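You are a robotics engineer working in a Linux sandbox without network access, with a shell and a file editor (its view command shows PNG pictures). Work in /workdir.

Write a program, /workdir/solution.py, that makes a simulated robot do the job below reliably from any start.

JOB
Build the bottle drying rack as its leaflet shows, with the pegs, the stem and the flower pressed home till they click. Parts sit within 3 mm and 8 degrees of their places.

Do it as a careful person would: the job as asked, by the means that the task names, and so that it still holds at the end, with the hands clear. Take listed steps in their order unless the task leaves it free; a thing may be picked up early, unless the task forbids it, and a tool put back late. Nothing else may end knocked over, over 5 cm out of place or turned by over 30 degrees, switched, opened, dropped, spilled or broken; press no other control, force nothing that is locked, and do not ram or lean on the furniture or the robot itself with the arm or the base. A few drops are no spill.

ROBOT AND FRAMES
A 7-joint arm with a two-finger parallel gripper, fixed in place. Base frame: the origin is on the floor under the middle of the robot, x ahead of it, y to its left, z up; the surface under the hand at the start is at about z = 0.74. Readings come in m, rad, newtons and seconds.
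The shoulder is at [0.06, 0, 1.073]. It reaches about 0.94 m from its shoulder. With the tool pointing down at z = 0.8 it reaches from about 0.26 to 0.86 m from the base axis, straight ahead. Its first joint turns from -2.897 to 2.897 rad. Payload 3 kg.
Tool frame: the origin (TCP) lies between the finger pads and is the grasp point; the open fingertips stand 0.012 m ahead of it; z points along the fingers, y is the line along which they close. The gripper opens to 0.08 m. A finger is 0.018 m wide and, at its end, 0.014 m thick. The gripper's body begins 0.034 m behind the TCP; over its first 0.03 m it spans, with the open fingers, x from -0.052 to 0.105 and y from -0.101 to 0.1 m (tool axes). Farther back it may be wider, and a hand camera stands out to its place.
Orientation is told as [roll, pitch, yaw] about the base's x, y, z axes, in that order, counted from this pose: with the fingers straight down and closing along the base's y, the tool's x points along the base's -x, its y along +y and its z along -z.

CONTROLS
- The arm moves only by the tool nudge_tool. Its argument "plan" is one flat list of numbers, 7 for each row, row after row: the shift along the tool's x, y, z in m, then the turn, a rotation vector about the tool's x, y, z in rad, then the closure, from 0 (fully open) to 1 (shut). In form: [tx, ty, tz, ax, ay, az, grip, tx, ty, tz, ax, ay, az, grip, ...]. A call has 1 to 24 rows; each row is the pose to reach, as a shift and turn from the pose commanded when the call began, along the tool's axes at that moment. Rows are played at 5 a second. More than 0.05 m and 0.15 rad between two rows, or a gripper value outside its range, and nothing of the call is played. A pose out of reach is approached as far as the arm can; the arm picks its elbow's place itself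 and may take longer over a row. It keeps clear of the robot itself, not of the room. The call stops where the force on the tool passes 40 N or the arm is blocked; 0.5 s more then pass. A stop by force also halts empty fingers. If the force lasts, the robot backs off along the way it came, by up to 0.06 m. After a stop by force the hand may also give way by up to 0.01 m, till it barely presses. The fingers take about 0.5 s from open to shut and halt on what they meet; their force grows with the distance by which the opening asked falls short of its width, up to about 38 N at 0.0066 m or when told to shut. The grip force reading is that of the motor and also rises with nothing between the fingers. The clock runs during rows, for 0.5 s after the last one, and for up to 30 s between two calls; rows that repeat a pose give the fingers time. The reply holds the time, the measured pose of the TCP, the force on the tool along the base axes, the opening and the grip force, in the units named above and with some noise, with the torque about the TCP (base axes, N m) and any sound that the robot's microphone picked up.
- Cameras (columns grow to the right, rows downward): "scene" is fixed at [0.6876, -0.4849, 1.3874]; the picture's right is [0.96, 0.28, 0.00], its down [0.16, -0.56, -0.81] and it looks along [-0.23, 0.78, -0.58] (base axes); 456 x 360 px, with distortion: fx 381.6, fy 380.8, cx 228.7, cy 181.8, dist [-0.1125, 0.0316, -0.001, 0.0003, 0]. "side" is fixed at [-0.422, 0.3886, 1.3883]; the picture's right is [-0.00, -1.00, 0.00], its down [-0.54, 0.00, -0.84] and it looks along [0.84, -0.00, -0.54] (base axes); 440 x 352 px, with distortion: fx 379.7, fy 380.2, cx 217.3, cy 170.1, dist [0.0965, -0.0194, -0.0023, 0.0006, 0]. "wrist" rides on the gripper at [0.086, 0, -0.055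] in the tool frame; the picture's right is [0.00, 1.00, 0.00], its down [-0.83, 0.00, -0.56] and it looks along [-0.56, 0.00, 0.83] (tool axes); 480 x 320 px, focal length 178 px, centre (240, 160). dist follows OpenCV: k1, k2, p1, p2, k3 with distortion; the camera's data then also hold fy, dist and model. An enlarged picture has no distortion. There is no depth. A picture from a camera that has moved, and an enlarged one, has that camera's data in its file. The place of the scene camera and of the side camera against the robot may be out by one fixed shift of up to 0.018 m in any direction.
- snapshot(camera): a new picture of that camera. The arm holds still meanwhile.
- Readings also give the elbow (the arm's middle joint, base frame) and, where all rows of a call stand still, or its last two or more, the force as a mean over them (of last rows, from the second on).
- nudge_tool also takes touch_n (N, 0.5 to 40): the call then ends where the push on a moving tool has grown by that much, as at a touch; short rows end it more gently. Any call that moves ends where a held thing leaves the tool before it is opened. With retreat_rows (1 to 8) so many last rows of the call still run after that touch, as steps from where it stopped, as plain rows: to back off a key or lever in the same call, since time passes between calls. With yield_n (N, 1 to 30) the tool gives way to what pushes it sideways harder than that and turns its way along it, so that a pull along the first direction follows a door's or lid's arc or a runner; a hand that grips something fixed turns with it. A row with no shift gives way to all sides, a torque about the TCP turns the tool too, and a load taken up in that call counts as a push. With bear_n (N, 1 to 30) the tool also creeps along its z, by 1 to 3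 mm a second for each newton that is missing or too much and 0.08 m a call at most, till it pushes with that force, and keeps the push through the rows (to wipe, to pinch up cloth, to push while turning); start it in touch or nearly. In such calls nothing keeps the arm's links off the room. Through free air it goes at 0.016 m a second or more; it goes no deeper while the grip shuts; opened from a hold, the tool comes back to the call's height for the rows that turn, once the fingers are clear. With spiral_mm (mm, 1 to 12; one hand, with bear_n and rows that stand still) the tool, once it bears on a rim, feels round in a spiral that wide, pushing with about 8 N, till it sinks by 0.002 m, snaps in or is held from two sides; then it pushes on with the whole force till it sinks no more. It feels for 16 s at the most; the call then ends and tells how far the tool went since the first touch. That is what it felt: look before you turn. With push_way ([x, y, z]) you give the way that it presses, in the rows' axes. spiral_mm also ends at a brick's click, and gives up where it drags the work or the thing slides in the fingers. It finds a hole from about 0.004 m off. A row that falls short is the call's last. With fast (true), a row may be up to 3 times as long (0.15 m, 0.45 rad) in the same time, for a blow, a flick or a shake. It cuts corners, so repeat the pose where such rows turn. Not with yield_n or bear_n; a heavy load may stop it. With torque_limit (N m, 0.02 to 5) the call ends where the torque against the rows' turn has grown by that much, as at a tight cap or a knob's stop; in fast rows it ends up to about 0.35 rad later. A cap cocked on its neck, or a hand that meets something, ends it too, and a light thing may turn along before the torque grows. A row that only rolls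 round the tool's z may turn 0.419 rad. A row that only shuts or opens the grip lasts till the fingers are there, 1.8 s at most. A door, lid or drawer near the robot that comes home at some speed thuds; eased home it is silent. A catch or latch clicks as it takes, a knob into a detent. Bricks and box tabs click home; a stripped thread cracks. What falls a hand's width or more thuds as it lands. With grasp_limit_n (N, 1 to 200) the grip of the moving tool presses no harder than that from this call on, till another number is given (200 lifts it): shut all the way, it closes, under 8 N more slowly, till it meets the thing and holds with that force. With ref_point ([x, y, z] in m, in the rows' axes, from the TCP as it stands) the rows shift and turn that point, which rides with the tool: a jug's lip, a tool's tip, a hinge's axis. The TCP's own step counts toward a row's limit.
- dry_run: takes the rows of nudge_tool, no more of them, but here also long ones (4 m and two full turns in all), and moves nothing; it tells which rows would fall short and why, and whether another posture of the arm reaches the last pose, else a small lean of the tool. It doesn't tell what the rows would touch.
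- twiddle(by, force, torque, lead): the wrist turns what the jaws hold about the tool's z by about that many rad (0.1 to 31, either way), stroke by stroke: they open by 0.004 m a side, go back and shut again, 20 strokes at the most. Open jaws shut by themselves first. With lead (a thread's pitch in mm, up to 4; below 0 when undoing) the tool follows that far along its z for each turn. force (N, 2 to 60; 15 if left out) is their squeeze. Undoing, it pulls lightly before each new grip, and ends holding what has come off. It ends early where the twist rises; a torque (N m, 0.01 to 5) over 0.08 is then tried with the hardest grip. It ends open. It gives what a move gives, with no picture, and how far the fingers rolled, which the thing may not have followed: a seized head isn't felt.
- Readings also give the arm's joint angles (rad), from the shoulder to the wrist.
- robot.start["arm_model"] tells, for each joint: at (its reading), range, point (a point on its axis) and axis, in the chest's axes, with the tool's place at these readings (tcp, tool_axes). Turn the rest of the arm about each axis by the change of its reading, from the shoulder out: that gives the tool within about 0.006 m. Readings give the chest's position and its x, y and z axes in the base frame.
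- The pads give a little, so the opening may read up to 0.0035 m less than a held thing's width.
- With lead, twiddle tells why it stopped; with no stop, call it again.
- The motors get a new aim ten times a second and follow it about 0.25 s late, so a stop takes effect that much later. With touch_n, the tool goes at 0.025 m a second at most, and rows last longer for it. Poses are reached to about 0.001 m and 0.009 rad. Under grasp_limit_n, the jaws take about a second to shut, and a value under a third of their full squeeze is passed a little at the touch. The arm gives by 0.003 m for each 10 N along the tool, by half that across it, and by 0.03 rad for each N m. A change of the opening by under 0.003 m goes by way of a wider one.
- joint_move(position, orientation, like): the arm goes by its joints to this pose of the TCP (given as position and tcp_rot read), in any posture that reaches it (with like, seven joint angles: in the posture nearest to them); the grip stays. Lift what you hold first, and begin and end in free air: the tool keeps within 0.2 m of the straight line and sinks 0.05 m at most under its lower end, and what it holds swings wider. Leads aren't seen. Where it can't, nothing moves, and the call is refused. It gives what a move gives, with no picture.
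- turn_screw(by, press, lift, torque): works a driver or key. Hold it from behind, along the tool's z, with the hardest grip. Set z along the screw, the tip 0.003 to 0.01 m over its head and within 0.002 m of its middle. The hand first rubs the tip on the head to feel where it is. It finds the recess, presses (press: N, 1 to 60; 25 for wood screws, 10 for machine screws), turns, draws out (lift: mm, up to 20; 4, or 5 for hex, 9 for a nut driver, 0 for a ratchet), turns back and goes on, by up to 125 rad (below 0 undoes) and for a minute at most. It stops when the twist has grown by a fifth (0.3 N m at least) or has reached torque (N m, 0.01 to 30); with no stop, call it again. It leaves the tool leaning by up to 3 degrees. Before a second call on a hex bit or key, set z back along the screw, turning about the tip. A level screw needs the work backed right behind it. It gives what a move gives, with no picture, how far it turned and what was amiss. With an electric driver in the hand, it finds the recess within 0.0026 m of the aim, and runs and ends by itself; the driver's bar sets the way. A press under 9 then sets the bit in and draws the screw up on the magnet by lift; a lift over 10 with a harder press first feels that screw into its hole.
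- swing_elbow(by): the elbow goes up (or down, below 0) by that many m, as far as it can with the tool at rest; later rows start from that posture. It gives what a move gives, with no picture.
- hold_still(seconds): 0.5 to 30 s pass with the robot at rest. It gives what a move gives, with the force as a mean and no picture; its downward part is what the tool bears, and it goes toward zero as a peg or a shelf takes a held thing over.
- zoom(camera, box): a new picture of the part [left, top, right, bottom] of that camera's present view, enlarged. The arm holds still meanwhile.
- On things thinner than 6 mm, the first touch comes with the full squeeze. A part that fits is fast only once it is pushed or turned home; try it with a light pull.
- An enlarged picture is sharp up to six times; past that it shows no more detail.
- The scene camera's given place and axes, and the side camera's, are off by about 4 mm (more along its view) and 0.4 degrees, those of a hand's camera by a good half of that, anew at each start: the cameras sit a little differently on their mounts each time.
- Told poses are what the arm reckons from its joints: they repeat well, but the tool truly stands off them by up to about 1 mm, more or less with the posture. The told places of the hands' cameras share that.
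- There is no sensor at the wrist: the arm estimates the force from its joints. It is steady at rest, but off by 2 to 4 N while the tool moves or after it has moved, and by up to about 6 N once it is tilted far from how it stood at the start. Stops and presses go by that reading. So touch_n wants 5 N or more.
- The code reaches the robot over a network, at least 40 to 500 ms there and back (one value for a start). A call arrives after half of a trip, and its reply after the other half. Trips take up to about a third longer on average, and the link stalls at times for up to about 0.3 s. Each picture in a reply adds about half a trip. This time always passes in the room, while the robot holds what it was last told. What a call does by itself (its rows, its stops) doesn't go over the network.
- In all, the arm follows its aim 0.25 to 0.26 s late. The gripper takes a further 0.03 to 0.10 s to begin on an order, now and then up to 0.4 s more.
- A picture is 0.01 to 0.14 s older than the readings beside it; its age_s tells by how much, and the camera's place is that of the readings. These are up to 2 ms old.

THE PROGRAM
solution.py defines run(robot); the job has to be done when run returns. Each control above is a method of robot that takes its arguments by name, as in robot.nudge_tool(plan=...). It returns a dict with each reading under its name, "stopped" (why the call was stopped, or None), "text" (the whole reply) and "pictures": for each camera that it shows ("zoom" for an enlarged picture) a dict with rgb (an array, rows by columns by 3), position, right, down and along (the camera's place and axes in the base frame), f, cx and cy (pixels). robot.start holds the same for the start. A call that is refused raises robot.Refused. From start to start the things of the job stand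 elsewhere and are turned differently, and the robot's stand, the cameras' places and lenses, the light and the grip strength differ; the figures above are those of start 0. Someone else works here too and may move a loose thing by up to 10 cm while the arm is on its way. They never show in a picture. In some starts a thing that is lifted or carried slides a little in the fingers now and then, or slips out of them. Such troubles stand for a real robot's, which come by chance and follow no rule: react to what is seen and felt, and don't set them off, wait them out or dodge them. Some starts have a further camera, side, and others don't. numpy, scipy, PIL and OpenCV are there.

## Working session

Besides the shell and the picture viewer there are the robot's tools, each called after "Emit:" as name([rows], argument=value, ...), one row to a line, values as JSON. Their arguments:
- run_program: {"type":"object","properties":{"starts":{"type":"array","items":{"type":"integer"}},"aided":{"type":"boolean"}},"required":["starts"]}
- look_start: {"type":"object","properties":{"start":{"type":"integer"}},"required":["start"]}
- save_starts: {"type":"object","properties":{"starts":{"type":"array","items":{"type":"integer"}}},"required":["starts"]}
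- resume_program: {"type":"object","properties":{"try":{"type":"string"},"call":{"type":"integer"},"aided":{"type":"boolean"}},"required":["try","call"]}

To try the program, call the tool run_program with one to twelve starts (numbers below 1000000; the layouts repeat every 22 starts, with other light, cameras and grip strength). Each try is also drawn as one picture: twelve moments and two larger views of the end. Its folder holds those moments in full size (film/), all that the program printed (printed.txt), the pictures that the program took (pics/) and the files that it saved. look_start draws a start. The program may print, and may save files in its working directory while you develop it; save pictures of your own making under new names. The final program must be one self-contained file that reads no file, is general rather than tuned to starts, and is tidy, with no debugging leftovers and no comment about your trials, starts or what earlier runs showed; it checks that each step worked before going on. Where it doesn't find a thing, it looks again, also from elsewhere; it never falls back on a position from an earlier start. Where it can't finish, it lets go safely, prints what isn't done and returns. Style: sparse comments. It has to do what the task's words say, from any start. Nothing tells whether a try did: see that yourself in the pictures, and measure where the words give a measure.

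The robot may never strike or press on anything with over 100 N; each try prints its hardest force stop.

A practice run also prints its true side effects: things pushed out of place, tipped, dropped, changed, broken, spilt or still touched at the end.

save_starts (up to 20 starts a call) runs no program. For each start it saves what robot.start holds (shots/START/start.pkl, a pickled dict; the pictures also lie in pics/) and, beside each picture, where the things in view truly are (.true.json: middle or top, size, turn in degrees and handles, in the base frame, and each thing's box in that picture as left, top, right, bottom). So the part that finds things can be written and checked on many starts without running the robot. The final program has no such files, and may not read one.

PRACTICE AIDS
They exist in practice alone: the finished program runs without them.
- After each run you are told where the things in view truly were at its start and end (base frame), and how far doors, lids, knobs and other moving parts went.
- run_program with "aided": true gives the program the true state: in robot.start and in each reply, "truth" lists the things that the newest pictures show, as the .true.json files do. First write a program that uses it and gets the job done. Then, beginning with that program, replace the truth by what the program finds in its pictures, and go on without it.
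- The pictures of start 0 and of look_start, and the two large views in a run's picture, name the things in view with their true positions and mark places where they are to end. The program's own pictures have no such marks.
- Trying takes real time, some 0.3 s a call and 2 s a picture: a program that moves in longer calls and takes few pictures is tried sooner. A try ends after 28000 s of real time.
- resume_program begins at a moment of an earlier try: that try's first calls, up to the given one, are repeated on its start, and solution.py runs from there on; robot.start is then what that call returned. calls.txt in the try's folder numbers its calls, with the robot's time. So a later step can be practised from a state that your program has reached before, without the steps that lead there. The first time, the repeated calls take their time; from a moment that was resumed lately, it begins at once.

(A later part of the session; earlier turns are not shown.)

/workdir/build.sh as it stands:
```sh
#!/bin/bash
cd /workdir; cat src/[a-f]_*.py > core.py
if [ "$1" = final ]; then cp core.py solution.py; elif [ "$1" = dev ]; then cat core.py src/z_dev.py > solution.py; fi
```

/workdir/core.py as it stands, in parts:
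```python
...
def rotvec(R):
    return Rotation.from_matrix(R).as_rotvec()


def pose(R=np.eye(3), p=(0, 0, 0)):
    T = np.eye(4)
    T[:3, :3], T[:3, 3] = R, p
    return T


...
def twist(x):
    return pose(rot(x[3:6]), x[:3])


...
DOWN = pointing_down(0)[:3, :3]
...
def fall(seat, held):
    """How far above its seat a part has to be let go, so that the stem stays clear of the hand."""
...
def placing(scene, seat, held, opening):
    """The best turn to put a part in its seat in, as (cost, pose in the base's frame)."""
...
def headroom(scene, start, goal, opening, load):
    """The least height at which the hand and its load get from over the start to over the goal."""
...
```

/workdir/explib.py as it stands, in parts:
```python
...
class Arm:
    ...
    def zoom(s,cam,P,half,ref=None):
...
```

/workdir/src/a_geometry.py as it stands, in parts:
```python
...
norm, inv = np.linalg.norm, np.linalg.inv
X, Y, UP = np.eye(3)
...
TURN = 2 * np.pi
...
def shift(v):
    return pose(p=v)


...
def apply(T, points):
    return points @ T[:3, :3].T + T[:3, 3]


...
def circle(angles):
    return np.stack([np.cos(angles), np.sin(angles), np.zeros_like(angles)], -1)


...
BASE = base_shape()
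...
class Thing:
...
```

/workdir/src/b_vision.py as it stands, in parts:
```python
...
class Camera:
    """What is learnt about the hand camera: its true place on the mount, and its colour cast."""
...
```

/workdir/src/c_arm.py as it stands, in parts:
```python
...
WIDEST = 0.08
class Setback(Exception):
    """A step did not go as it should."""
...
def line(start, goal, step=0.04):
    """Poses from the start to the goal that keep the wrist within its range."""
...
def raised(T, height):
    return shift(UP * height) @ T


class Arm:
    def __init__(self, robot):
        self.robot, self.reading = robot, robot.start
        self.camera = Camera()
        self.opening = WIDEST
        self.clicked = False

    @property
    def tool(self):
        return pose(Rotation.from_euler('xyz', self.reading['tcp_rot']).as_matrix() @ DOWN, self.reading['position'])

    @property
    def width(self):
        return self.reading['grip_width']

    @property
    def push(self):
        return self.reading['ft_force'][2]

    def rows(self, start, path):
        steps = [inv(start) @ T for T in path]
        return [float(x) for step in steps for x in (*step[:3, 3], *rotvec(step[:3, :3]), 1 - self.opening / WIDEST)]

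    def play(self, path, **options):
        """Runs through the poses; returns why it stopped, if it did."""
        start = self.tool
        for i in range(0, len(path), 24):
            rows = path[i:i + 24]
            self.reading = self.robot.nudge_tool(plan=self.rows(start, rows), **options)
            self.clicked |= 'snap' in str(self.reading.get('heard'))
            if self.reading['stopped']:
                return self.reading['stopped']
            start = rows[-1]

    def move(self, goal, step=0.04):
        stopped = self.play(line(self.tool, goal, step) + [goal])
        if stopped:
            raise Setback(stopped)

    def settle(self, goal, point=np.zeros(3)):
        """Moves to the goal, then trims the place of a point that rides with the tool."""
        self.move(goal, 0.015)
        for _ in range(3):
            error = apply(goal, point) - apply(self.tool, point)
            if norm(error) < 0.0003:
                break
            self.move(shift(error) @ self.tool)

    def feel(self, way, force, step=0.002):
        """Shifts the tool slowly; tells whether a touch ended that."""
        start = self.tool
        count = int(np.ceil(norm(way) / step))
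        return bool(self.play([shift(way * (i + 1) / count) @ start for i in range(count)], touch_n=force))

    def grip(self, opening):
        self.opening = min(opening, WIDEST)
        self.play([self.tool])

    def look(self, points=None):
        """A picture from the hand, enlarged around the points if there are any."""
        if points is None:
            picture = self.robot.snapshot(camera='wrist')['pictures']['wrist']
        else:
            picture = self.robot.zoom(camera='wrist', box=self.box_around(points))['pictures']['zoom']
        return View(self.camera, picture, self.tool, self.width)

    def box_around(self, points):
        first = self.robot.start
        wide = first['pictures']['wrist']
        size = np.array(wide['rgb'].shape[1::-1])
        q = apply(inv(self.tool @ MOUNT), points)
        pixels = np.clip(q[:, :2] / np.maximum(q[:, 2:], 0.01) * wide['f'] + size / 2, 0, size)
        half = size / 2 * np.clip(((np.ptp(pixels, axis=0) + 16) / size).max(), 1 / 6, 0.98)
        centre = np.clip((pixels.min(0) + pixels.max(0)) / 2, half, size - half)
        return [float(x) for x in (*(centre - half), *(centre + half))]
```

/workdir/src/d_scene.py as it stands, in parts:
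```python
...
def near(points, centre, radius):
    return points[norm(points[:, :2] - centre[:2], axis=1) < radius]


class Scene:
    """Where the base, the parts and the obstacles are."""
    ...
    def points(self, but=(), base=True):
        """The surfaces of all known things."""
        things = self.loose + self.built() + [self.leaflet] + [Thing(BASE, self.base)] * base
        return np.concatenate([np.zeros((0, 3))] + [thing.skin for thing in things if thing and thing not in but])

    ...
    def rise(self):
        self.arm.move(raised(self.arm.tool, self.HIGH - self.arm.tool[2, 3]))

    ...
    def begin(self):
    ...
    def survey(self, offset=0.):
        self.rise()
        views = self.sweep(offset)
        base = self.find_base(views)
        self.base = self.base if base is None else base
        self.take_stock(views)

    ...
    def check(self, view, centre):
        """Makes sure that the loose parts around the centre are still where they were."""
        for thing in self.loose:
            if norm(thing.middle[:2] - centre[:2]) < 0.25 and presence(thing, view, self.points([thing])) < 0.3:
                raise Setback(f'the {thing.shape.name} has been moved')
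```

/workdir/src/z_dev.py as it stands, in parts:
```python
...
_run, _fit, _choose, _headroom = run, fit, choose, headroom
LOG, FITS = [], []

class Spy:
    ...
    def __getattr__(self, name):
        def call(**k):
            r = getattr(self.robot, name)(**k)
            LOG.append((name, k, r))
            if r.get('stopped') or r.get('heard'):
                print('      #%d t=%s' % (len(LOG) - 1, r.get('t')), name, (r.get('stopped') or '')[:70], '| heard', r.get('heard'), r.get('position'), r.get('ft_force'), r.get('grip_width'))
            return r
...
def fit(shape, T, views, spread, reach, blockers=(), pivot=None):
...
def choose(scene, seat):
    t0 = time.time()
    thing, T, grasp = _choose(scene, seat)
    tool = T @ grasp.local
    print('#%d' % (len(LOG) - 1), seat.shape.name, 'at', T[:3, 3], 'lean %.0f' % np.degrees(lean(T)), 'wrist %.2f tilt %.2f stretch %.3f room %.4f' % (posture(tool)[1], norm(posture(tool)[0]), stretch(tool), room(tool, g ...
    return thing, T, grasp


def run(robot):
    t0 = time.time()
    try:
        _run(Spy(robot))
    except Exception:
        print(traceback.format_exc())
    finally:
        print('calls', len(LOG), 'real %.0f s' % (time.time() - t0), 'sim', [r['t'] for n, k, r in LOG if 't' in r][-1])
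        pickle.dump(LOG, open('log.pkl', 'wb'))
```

View /workdir/v/a.png

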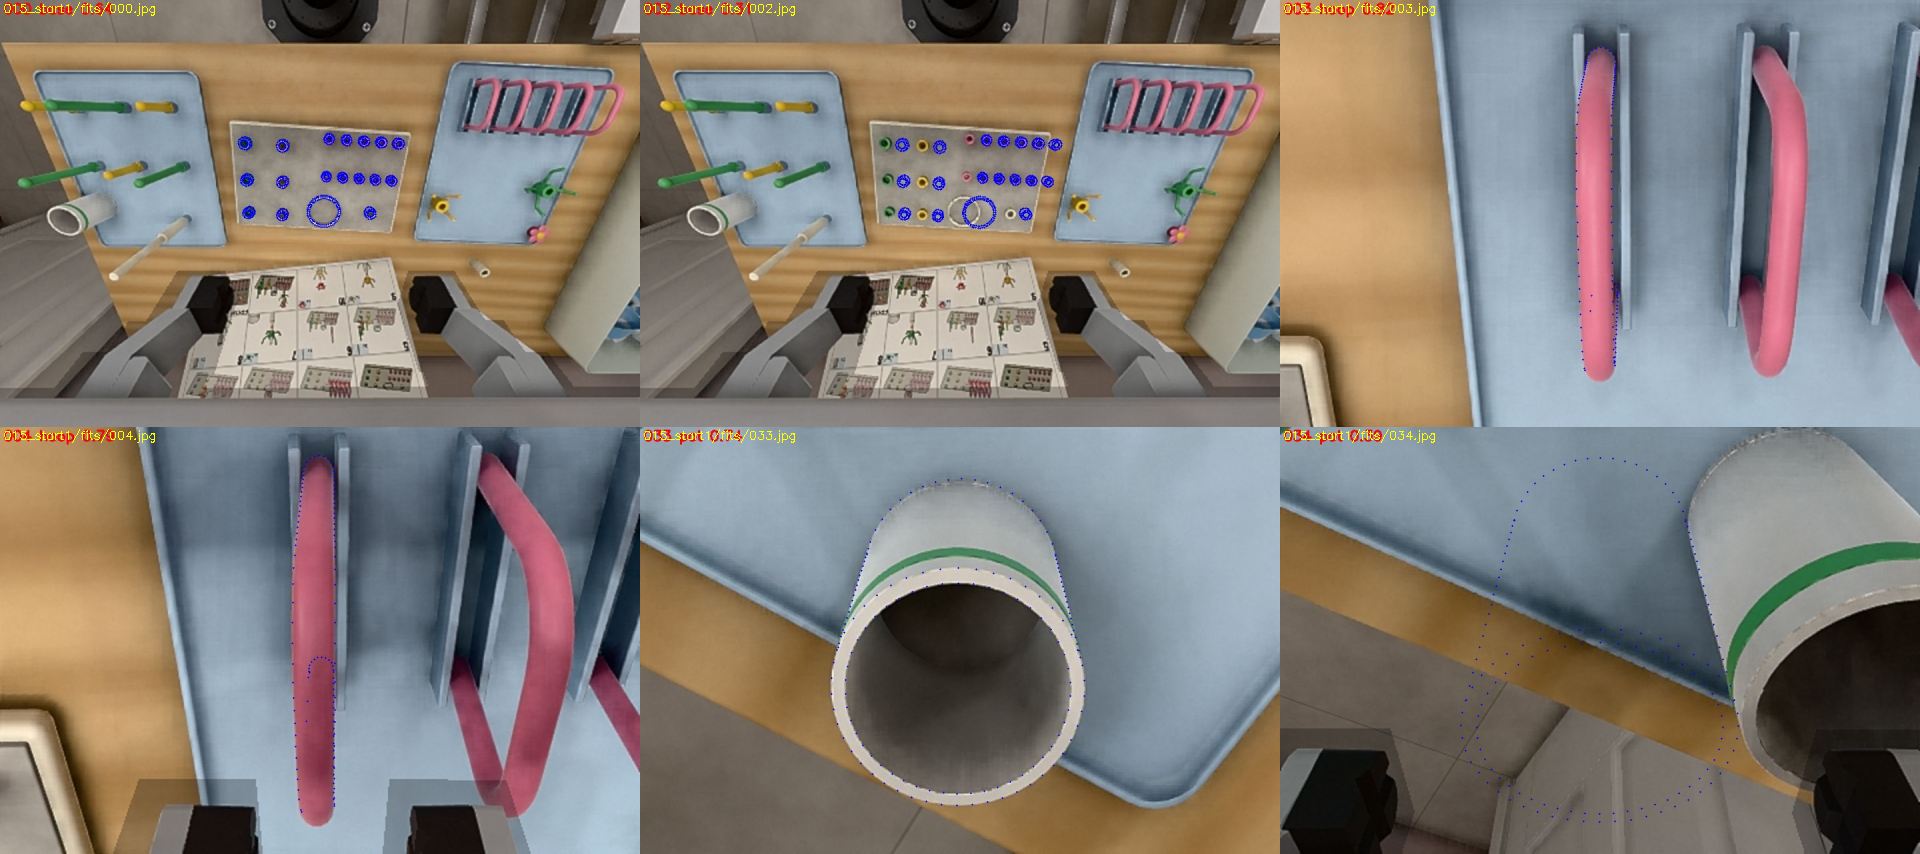

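```bash
cd /workdir && python3 - <<'E'
import pickle,numpy as np
from core import *
np.set_printoptions(precision=2,suppress=True,linewidth=200)
L=pickle.load(open('/workdir/runs/015_start1/log.pkl','rb'))
def TT(r): return pose(Rotation.from_euler('xyz',r['tcp_rot']).as_matrix()@DOWN,r['position'])
prev=L[0][2]; C=TT(prev)
for i,(n,k,r) in enumerate(L):
    if n!='nudge_tool': continue
    rows=np.array(k['plan']).reshape(-1,7); D=twist(rows[-1]); A=TT(prev); B=TT(r); C=C@D
    if 38<i<100 or i>168: print(i,len(rows),'cmd',((A@D)[:3,3]-A[:3,3])*1e3,'miss',(B[:3,3]-(A@D)[:3,3])*1e3,rotvec(B[:3,:3]@(A@D)[:3,:3].T)*1e3,'| vs chain',(B[:3,3]-C[:3,3])*1e3,rotvec(B[:3,:3]@C[:3,:3].T)*1e3)
    prev=r
E
```

```text
39 1 cmd [0. 0. 0.] miss [-0.1  0.   0. ] [0.01 1.   0.  ] | vs chain [ 0.48 -0.23  0.22] [-1.93 -4.09 -1.59]
40 16 cmd [-132.68  256.11    0.  ] miss [-1.32 -0.41  1.1 ] [ 1.93 -2.42 -0.17] | vs chain [-0.43 -0.43  0.28] [ 0.01 -6.51 -1.77]
43 8 cmd [   1.47    0.53 -139.71] miss [ 0.03 -0.23 -0.49] [-0.9   3.39  0.38] | vs chain [ 0.51 -0.65 -0.21] [-0.9  -3.13 -1.39]
45 2 cmd [ 0.9   0.06 -1.9 ] miss [-0.8  -0.06 -0.3 ] [ 1.24 -0.31 -3.79] | vs chain [-0.29 -0.71 -0.5 ] [ 0.33 -3.44 -5.19]
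46 9 cmd [  0.8    0.06 -33.7 ] miss [0.9  0.24 0.3 ] [-0.92  2.04  8.01] | vs chain [ 0.72 -0.46 -0.19] [-0.57 -1.4   2.82]
47 2 cmd [-0.9  -0.24 -0.3 ] miss [-0.2   0.04  0.4 ] [ 0.33  1.73 -3.79] | vs chain [ 0.52 -0.42  0.21] [-0.25  0.32 -0.96]
48 2 cmd [ 0.2  -0.04 -0.4 ] miss [-0.3   0.14 -0.6 ] [-0.  0.  0.] | vs chain [ 0.21 -0.28 -0.39] [-0.25  0.32 -0.96]
49 2 cmd [ 0.3  -0.14  0.6 ] miss [-0.3   0.04  0.3 ] [-0.  0.  0.] | vs chain [-0.09 -0.24 -0.08] [-0.25  0.32 -0.96]
50 2 cmd [ 0.3  -0.04 -0.3 ] miss [ 0.5  -0.56  0.3 ] [-0.  0.  0.] | vs chain [ 0.4  -0.8   0.22] [-0.25  0.32 -0.96]
51 1 cmd [0. 0. 0.] miss [ 0.   0.1 -0. ] [-0.  0.  0.] | vs chain [ 0.4  -0.7   0.22] [-0.25  0.32 -0.96]
52 5 cmd [ 0.  0. 30.] miss [-0.4 -0.  -0.4] [-0.  0.  0.] | vs chain [ 0.01 -0.69 -0.18] [-0.25  0.32 -0.96]
53 3 cmd [ 0.   -0.   41.06] miss [ 0.4  -0.1  -0.16] [-0.  0.  0.] | vs chain [ 0.43 -0.78 -0.33] [-0.25  0.32 -0.96]
54 13 cmd [  84.66 -235.94    0.16] miss [-0.46 -0.06  0.54] [-2.12 -1.85  1.3 ] | vs chain [-0.26 -0.92  0.24] [-2.37 -1.52  0.33]
57 3 cmd [  0.18  -0.96 -28.67] miss [ 0.62  0.76 -0.43] [-2.9   2.12  1.75] | vs chain [ 0.4  -0.23 -0.19] [-5.26  0.59  2.09]
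59 2 cmd [-0.69 -0.56 -8.69] miss [-0.31 -0.94  0.09] [ 2.85 -5.05 -1.81] | vs chain [ 0.09 -1.22 -0.1 ] [-2.42 -4.45  0.27]
60 2 cmd [-0.06  0.73 -0.09] miss [-0.24  0.77  0.29] [ 0.08  2.   -0.  ] | vs chain [-0.15 -0.45  0.19] [-2.34 -2.45  0.27]
61 2 cmd [ 0.38 -0.77 -0.29] miss [ 0.42  0.27 -0.01] [0. 0. 0.] | vs chain [ 0.27 -0.18  0.18] [-2.34 -2.45  0.27]
62 2 cmd [-0.42 -0.27  0.01] miss [ 0.02 -0.03 -0.11] [0. 0. 0.] | vs chain [ 0.29 -0.2   0.07] [-2.34 -2.45  0.27]
63 10 cmd [  0.   -0.  -18.2] miss [ 0.1 -0.2  0.5] [-0.08 -2.   -2.  ] | vs chain [ 0.44 -0.45  0.57] [-2.43 -4.45 -1.73]
64 1 cmd [ 0.  0. -0.] miss [ 0.  -0.  -0.1] [0. 0. 0.] | vs chain [ 0.44 -0.45  0.47] [-2.43 -4.45 -1.73]
65 5 cmd [-0. -0. 45.] miss [-0.2 -0.2 -0.8] [0. 0. 0.] | vs chain [ 0.03 -0.54 -0.33] [-2.43 -4.45 -1.73]
66 1 cmd [ 0. -0.  0.] miss [ 0.1  0.  -0.1] [0. 0. 0.] | vs chain [ 0.13 -0.54 -0.43] [-2.43 -4.45 -1.73]
67 3 cmd [ 0.   -0.   40.97] miss [-0.2   0.3   0.63] [0. 0. 0.] | vs chain [-0.25 -0.14  0.2 ] [-2.43 -4.45 -1.73]
68 15 cmd [-83.25 283.06  -0.63] miss [-0.05 -0.16  0.43] [ 0.67  1.52 -0.81] | vs chain [ 0.19 -0.15 -0.43] [-1.76 -2.93 -2.54]
71 5 cmd [ -0.1   -0.18 -64.45] miss [-0.4  -0.22  0.25] [-0.26  6.31  0.89] | vs chain [-0.02 -0.49 -0.18] [-2.03  3.37 -1.64]
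73 2 cmd [ 0.88  0.08 -2.75] miss [0.22 0.42 0.25] [ 2.41 -2.26 -1.97] | vs chain [ 0.19 -0.07  0.07] [ 0.39  1.11 -3.61]
74 9 cmd [ -0.22  -0.42 -34.25] miss [ 0.12 -0.38 -0.95] [ 0.09  2.   -0.  ] | vs chain [ 0.27 -0.44 -0.88] [ 0.47  3.11 -3.61]
75 2 cmd [-0.12  0.38  0.95] miss [ 0.02 -0.28  0.25] [ 2.41 -2.26 -1.97] | vs chain [ 0.29 -0.72 -0.63] [ 2.89  0.85 -5.57]
76 2 cmd [-0.02  0.28 -0.25] miss [ 0.12 -0.28  0.25] [ 0.  0. -0.] | vs chain [ 0.41 -0.99 -0.37] [ 2.89  0.85 -5.57]
77 2 cmd [-0.12  0.28 -0.25] miss [0.22 1.02 0.25] [ 0.  0. -0.] | vs chain [ 0.63  0.03 -0.12] [ 2.89  0.85 -5.57]
78 2 cmd [-0.22 -1.02 -0.25] miss [-0.08 -0.18 -0.15] [ 0.  0. -0.] | vs chain [ 0.54 -0.15 -0.27] [ 2.89  0.85 -5.57]
79 1 cmd [-0.  0.  0.] miss [-0.2  0.   0. ] [0. 0. 9.] | vs chain [ 0.34 -0.15 -0.27] [2.89 0.86 3.43]
80 5 cmd [ 0.  0. 30.] miss [-0.3  0.3 -0.1] [ 0. -0. -0.] | vs chain [ 0.07  0.07 -0.37] [2.89 0.86 3.43]
81 3 cmd [-0.    0.   40.59] miss [-0.1  -0.3  -0.19] [ 0.03  1.   -0.  ] | vs chain [ 0.   -0.35 -0.56] [2.92 1.86 3.43]
82 14 cmd [  85.32 -251.46    0.19] miss [-0.62 -0.24  1.71] [-5.38 -0.87 -6.23] | vs chain [ 0.24 -0.3   0.25] [-2.45  1.   -2.81]
85 3 cmd [  0.46  -0.56 -29.96] miss [-0.26  0.36 -0.54] [ 2.23 -1.06  2.99] | vs chain [-0.05 -0.02 -0.29] [-0.22 -0.06  0.18]
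87 2 cmd [ 0.18 -0.09 -8.75] miss [ 0.32 -0.51  0.65] [ 1.34 -0.49 -4.18] | vs chain [ 0.26 -0.53  0.37] [ 1.11 -0.55 -4.  ]
88 2 cmd [-0.36  0.42 -0.65] miss [-0.54  0.38 -0.65] [0.09 2.   0.  ] | vs chain [-0.27 -0.15 -0.28] [ 1.2   1.45 -4.  ]
89 2 cmd [ 0.69 -0.39  0.65] miss [ 0.21 -0.41  0.25] [-0.09 -2.   -0.  ] | vs chain [-0.06 -0.56 -0.03] [ 1.11 -0.55 -4.  ]
90 2 cmd [-0.36  0.42 -0.25] miss [ 0.36 -0.42  0.25] [0.09 2.   0.  ] | vs chain [ 0.3  -0.98  0.23] [ 1.2   1.45 -4.  ]
91 10 cmd [  0.    0.  -18.2] miss [0.2 0.5 0.1] [-2.09 -1.91  2.99] | vs chain [ 0.47 -0.45  0.33] [-0.88 -0.46 -1.01]
92 1 cmd [ 0. -0. -0.] miss [-0.5 -0.4 -0.5] [ 0.  0. -0.] | vs chain [-0.03 -0.85 -0.17] [-0.88 -0.46 -1.01]
93 5 cmd [ 0. -0. 45.] miss [-0.4  0.1 -0.1] [ 0.  0. -0.] | vs chain [-0.45 -0.72 -0.27] [-0.88 -0.46 -1.01]
94 1 cmd [ 0. -0.  0.] miss [ 0.1  0.  -0.1] [ 0.  0. -0.] | vs chain [-0.35 -0.72 -0.37] [-0.88 -0.46 -1.01]
95 3 cmd [ 0.   -0.   41.55] miss [0.2  0.6  0.55] [ 0.  0. -0.] | vs chain [-0.17 -0.08  0.18] [-0.88 -0.46 -1.01]
96 15 cmd [-82.84 297.1   -0.55] miss [-0.56  0.3  -0.35] [0.11 0.81 5.48] | vs chain [-0.43  0.3  -0.48] [-0.77  0.34  4.47]
99 5 cmd [  0.55  -0.41 -64.17] miss [ 0.75  0.31 -0.03] [-3.63 -2.5  -2.02] | vs chain [ 0.31  0.56 -0.51] [-4.4  -2.15  2.45]
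169 1 cmd [-0.  0.  0.] miss [ 0.   0.  -0.1] [ 0. -0. -0.] | vs chain [ 0.32 -0.37 -0.49] [-0.9   4.57 -2.98]
170 5 cmd [-0.    0.   91.39] miss [-1.    0.1   0.81] [ 0.83 -4.04 -0.  ] | vs chain [-0.27 -0.19  0.32] [-0.06  0.53 -2.98]
171 21 cmd [  92.68 -570.65   -0.81] miss [ 1.82 -0.15 -0.09] [-1.18  1.38  2.84] | vs chain [-0.15 -0.61  0.21] [-1.25  1.92 -0.14]
174 8 cmd [  -2.1     0.1  -121.04] miss [0.4  0.5  0.64] [-1.45 -2.85  2.76] | vs chain [ 0.02 -0.27  0.85] [-2.7  -0.94  2.62]
176 2 cmd [-0.38 -0.54 -2.71] miss [-0.32 -0.06 -0.59] [-0.32 -2.46 -5.24] | vs chain [-0.3  -0.34  0.27] [-3.03 -3.39 -2.63]
177 9 cmd [  0.32   0.06 -33.41] miss [ 0.38  0.34 -0.09] [0. 0. 0.] | vs chain [ 0.2  -0.11  0.18] [-3.03 -3.39 -2.63]
178 2 cmd [-0.38 -0.34  0.09] miss [-0.32 -0.56  0.31] [5.65 3.23 3.76] | vs chain [-0.12 -0.67  0.49] [ 2.63 -0.15  1.13]
179 2 cmd [ 0.32  0.56 -0.31] miss [0.28 0.14 0.31] [ 0. -0. -0.] | vs chain [ 0.16 -0.54  0.81] [ 2.63 -0.15  1.13]
180 2 cmd [-0.28 -0.14 -0.31] miss [ 0.38  0.24 -0.99] [ 0. -0. -0.] | vs chain [ 0.54 -0.3  -0.18] [ 2.63 -0.15  1.13]
181 2 cmd [-0.38 -0.24  0.99] miss [-0.22 -0.56  0.41] [ 0. -0. -0.] | vs chain [ 0.32 -0.87  0.23] [ 2.63 -0.15  1.13]
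182 1 cmd [-0.  0.  0.] miss [0.1 0.2 0. ] [ 0. -0. -0.] | vs chain [ 0.42 -0.67  0.23] [ 2.63 -0.15  1.13]
```

```bash
cd /workdir && python3 - <<'E'
p='src/c_arm.py'; s=open(p).read()
a=s.index('class Arm:'); b=s.index('    def look(self')
s=s[:a]+'''class Arm:
    """The robot's controls in terms of poses. `aim` is the pose last commanded."""

    def __init__(self, robot):
        self.robot, self.reading = robot, robot.start
        self.camera = Camera()
        self.aim, self.trust = self.tool, 1
        self.opening = WIDEST
        self.clicked = False

    @property
    def tool(self):
        return pose(Rotation.from_euler('xyz', self.reading['tcp_rot']).as_matrix() @ DOWN, self.reading['position'])

    @property
    def width(self):
        return self.reading['grip_width']

    @property
    def push(self):
        return self.reading['ft_force'][2]

    def play(self, path, **options):
        """Runs through the poses; returns why it stopped, if it did."""
        for i in range(0, len(path), 24):
            rows = path[i:i + 24]
            steps = [inv(self.aim) @ T for T in rows]
            plan = [float(x) for T in steps for x in (*T[:3, 3], *rotvec(T[:3, :3]), 1 - self.opening / WIDEST)]
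            self.reading = self.robot.nudge_tool(plan=plan, **options)
            self.clicked |= 'snap' in str(self.reading.get('heard'))
            if self.reading['stopped']:
                self.aim, self.trust = self.tool, 1
                return self.reading['stopped']
            self.aim = rows[-1]

    def move(self, goal, step=0.04):
        stopped = self.play(line(self.aim, goal, step))
        if stopped:
            raise Setback(stopped)
        miss = inv(self.aim) @ self.tool
        self.trust = min(self.trust + 1, 8)
        self.aim = self.aim @ twist(np.r_[miss[:3, 3], rotvec(miss[:3, :3])] / self.trust)

    def lift(self, height, step=0.02):
        self.move(raised(self.aim, height), step)

    def lower(self, depth, force, step=0.002):
        """Goes down slowly; tells whether a touch ended that."""
        start, trust, count = self.aim, self.trust, int(np.ceil(depth / step))
        stopped = self.play([raised(start, -depth * (i + 1) / count) for i in range(count)], touch_n=force)
        if stopped:
            self.aim, self.trust = raised(start, self.tool[2, 3] - start[2, 3]), min(trust, 3)
        return bool(stopped)

    def grip(self, opening):
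        self.opening = min(opening, WIDEST)
        self.play([self.aim])

'''+s[b:]
s=s.replace('''        first = self.robot.start
        wide = first['pictures']['wrist']
''','''        wide = self.robot.start['pictures']['wrist']
''')
open(p,'w').write(s)
p='src/d_scene.py'; s=open(p).read()
s=s.replace("self.arm.move(raised(self.arm.tool, self.HIGH - self.arm.tool[2, 3]))","self.arm.lift(self.HIGH - self.arm.aim[2, 3], 0.04)")
open(p,'w').write(s)
E
cat > src/f_task.py <<'E'


# ---------------------------------------------------------------- task

class Builder:
    def __init__(self, robot):
        self.arm = Arm(robot)
        self.scene = Scene(self.arm)
        self.held = None

    def travel(self, goal, least=0.):
        """Goes over everything to a pose above the goal."""
        arm = self.arm
        load = self.held and self.held.skin
        height = headroom(self.scene, arm.aim, raised(goal, least), arm.width, load)
        if height > arm.aim[2, 3] + 0.002:
            arm.lift(height - arm.aim[2, 3], 0.025)
        arm.move(raised(goal, height - goal[2, 3]), 0.03)

    def fetch(self, seat):
        arm, scene, shape = self.arm, self.scene, seat.shape
        thing, T, grasp = choose(scene, seat)
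        thing.pose = T
        arm.opening = grasp.opening
        self.travel(T @ grasp.local, 0.1)
        views = [arm.look()]
        scene.check(views[0], thing.middle)
        blockers = near(scene.points([thing]), thing.middle, 0.2)
        spread = [0.003, 0.003, 0.0015, 0.03, 0.03, 0.1 * bool(shape.fold)]
        T, quality = fit(shape, thing.pose, views, spread, 0.005, blockers)
        if quality < 0.35:
            raise Setback(f'the {shape.name} is not where it was')
        arm.move(raised(T @ grasp.local, 0.036), 0.02)
        views.append(arm.look(thing.skin))
        if fit(shape, T, views[1:], spread, 0.003, blockers)[1] < 0.35:
            raise Setback(f'the {shape.name} is not where it was')
        thing.pose = fit(shape, T, views, spread, 0.003, blockers)[0]
        goal = thing.pose @ grasp.local
        arm.move(raised(goal, 0.034))
        if arm.lower(0.034, 10, 0.004):
            raise Setback(f'the hand met something at the {shape.name}')
        arm.grip(0)
        note('width', arm.width)
        if abs(arm.width + 0.001 - grasp.width) > 0.0035:
            raise Setback(f'the grasp missed the {shape.name}')
        local = inv(arm.tool) @ thing.pose
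        offset = apply(local, grasp.local[:3, 3])
        self.held, self.grasp = Thing(shape, shift(-Y * offset[1]) @ local), grasp
        scene.loose.remove(thing)
        arm.lift(0.03, 0.01)

    def see_held(self, view, blockers):
        held, tool = self.held, self.arm.tool
        spread = np.array([0.001, 0.001, 0.001, 0.02, 0.02, 0.02 * bool(held.shape.fold)])
        T, quality = fit(held.shape, tool @ held.pose, [view], spread, 0.003, blockers, tool)
        if quality < 0.3:
            raise Setback(f'the {held.shape.name} is not in the hand as it should be')
        held.pose = inv(tool) @ T

    def see_base(self, view, at, reach):
        scene = self.scene
        blockers = np.r_[near(scene.points(base=False), at, 0.3), apply(self.arm.tool, self.held.skin)]
        spread = np.array([0.6, 0.6, 0.1, 0.6, 0.6, 3]) * reach
        base, quality = fit(BASE, scene.base, [view], spread, reach, blockers, shift(at))
        if quality < 0.35:
            raise Setback('the base is not where it was')
        scene.base = base

    def install(self, seat):
        arm, scene, held = self.arm, self.scene, self.held
        cost, local = placing(scene, seat, held.pose, self.grasp.width + 0.01)
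        note('placing cost %.2f' % cost)

        def tool_at(height):
            return raised(scene.base @ local, height) @ inv(held.pose)

        def mouth():
            return apply(scene.base @ local, UP * seat.depth)

        self.travel(tool_at(seat.depth), 0.04)
        view = arm.look()
        scene.check(view, mouth())
        self.see_base(view, mouth(), 0.004)
        self.see_held(view, ())
        arm.move(tool_at(seat.depth + 0.012), 0.015)
        for attempt in range(4):
            region = np.r_[apply(arm.tool, held.skin), mouth() + circle(np.arange(8) * TURN / 8) * 0.045]
            view = arm.look(region)
            self.see_base(view, mouth(), 0.002)
            self.see_held(view, near(scene.points(base=False), mouth(), 0.15))
            arm.move(tool_at(seat.depth + 0.004))
            stop = fall(seat, held.pose)
            arm.clicked = False
            touched = arm.lower(seat.depth + 0.004 - stop + 0.002 * (stop == 0), 8)
            height = (arm.tool @ held.pose)[2, 3] - (scene.base @ local)[2, 3]
            note('lowered', touched, round(height, 4), 'of', seat.depth, 'stop', stop, arm.clicked, arm.reading['ft_force'])
            if height < (stop + 0.003 if stop else seat.depth - 0.004):
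                break
            arm.lift(0.008, 0.004)
        else:
            raise Setback(f'the {seat.shape.name} does not go in')
        for _ in range(4):
            if arm.clicked or not seat.clicks:
                break
            arm.lower(0.004, 15, 0.001)
            note('pressed', arm.clicked, arm.reading['ft_force'], (arm.tool @ held.pose)[2, 3] - (scene.base @ local)[2, 3])
        if arm.push > 6:
            arm.lift((arm.push - 3) / 3000)
        arm.grip(self.grasp.width + 0.01)
        self.held = None
        seat.filled = True
        arm.lift(0.045, 0.015)

    def build(self):
        self.scene.begin()
        for seat in self.scene.seats:
            for attempt in range(3):
                try:
                    self.fetch(seat)
                    self.install(seat)
                    break
                except Setback as setback:
                    note('SETBACK', setback)
                    if self.held:
                        self.arm.look()
                        self.arm.robot.zoom(camera='scene', box=[100, 60, 380, 300])
                        raise
                    self.arm.grip(self.arm.width + 0.02)
                    self.scene.survey()
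            else:
                return


def note(*words):
    print('   ', *words)


def run(robot):
    Builder(robot).build()
E
python3 - <<'E'
p='/workdir/src/z_dev.py'; s=open(p).read()
s=s.replace("            r = getattr(self.robot, name)(**k)\n","            t0 = time.time()\n            r = getattr(self.robot, name)(**k)\n            SPENT[name] = SPENT.get(name, 0) + time.time() - t0\n")
s=s.replace("LOG, FITS = [], []","LOG, FITS, SPENT = [], [], {}")
s=s.replace("[r['t'] for n, k, r in LOG if 't' in r][-1])","[r['t'] for n, k, r in LOG if 't' in r][-1], {k: round(v) for k, v in SPENT.items()})")
open(p,'w').write(s)
E
./build.sh dev
```

```text
(no output)
```

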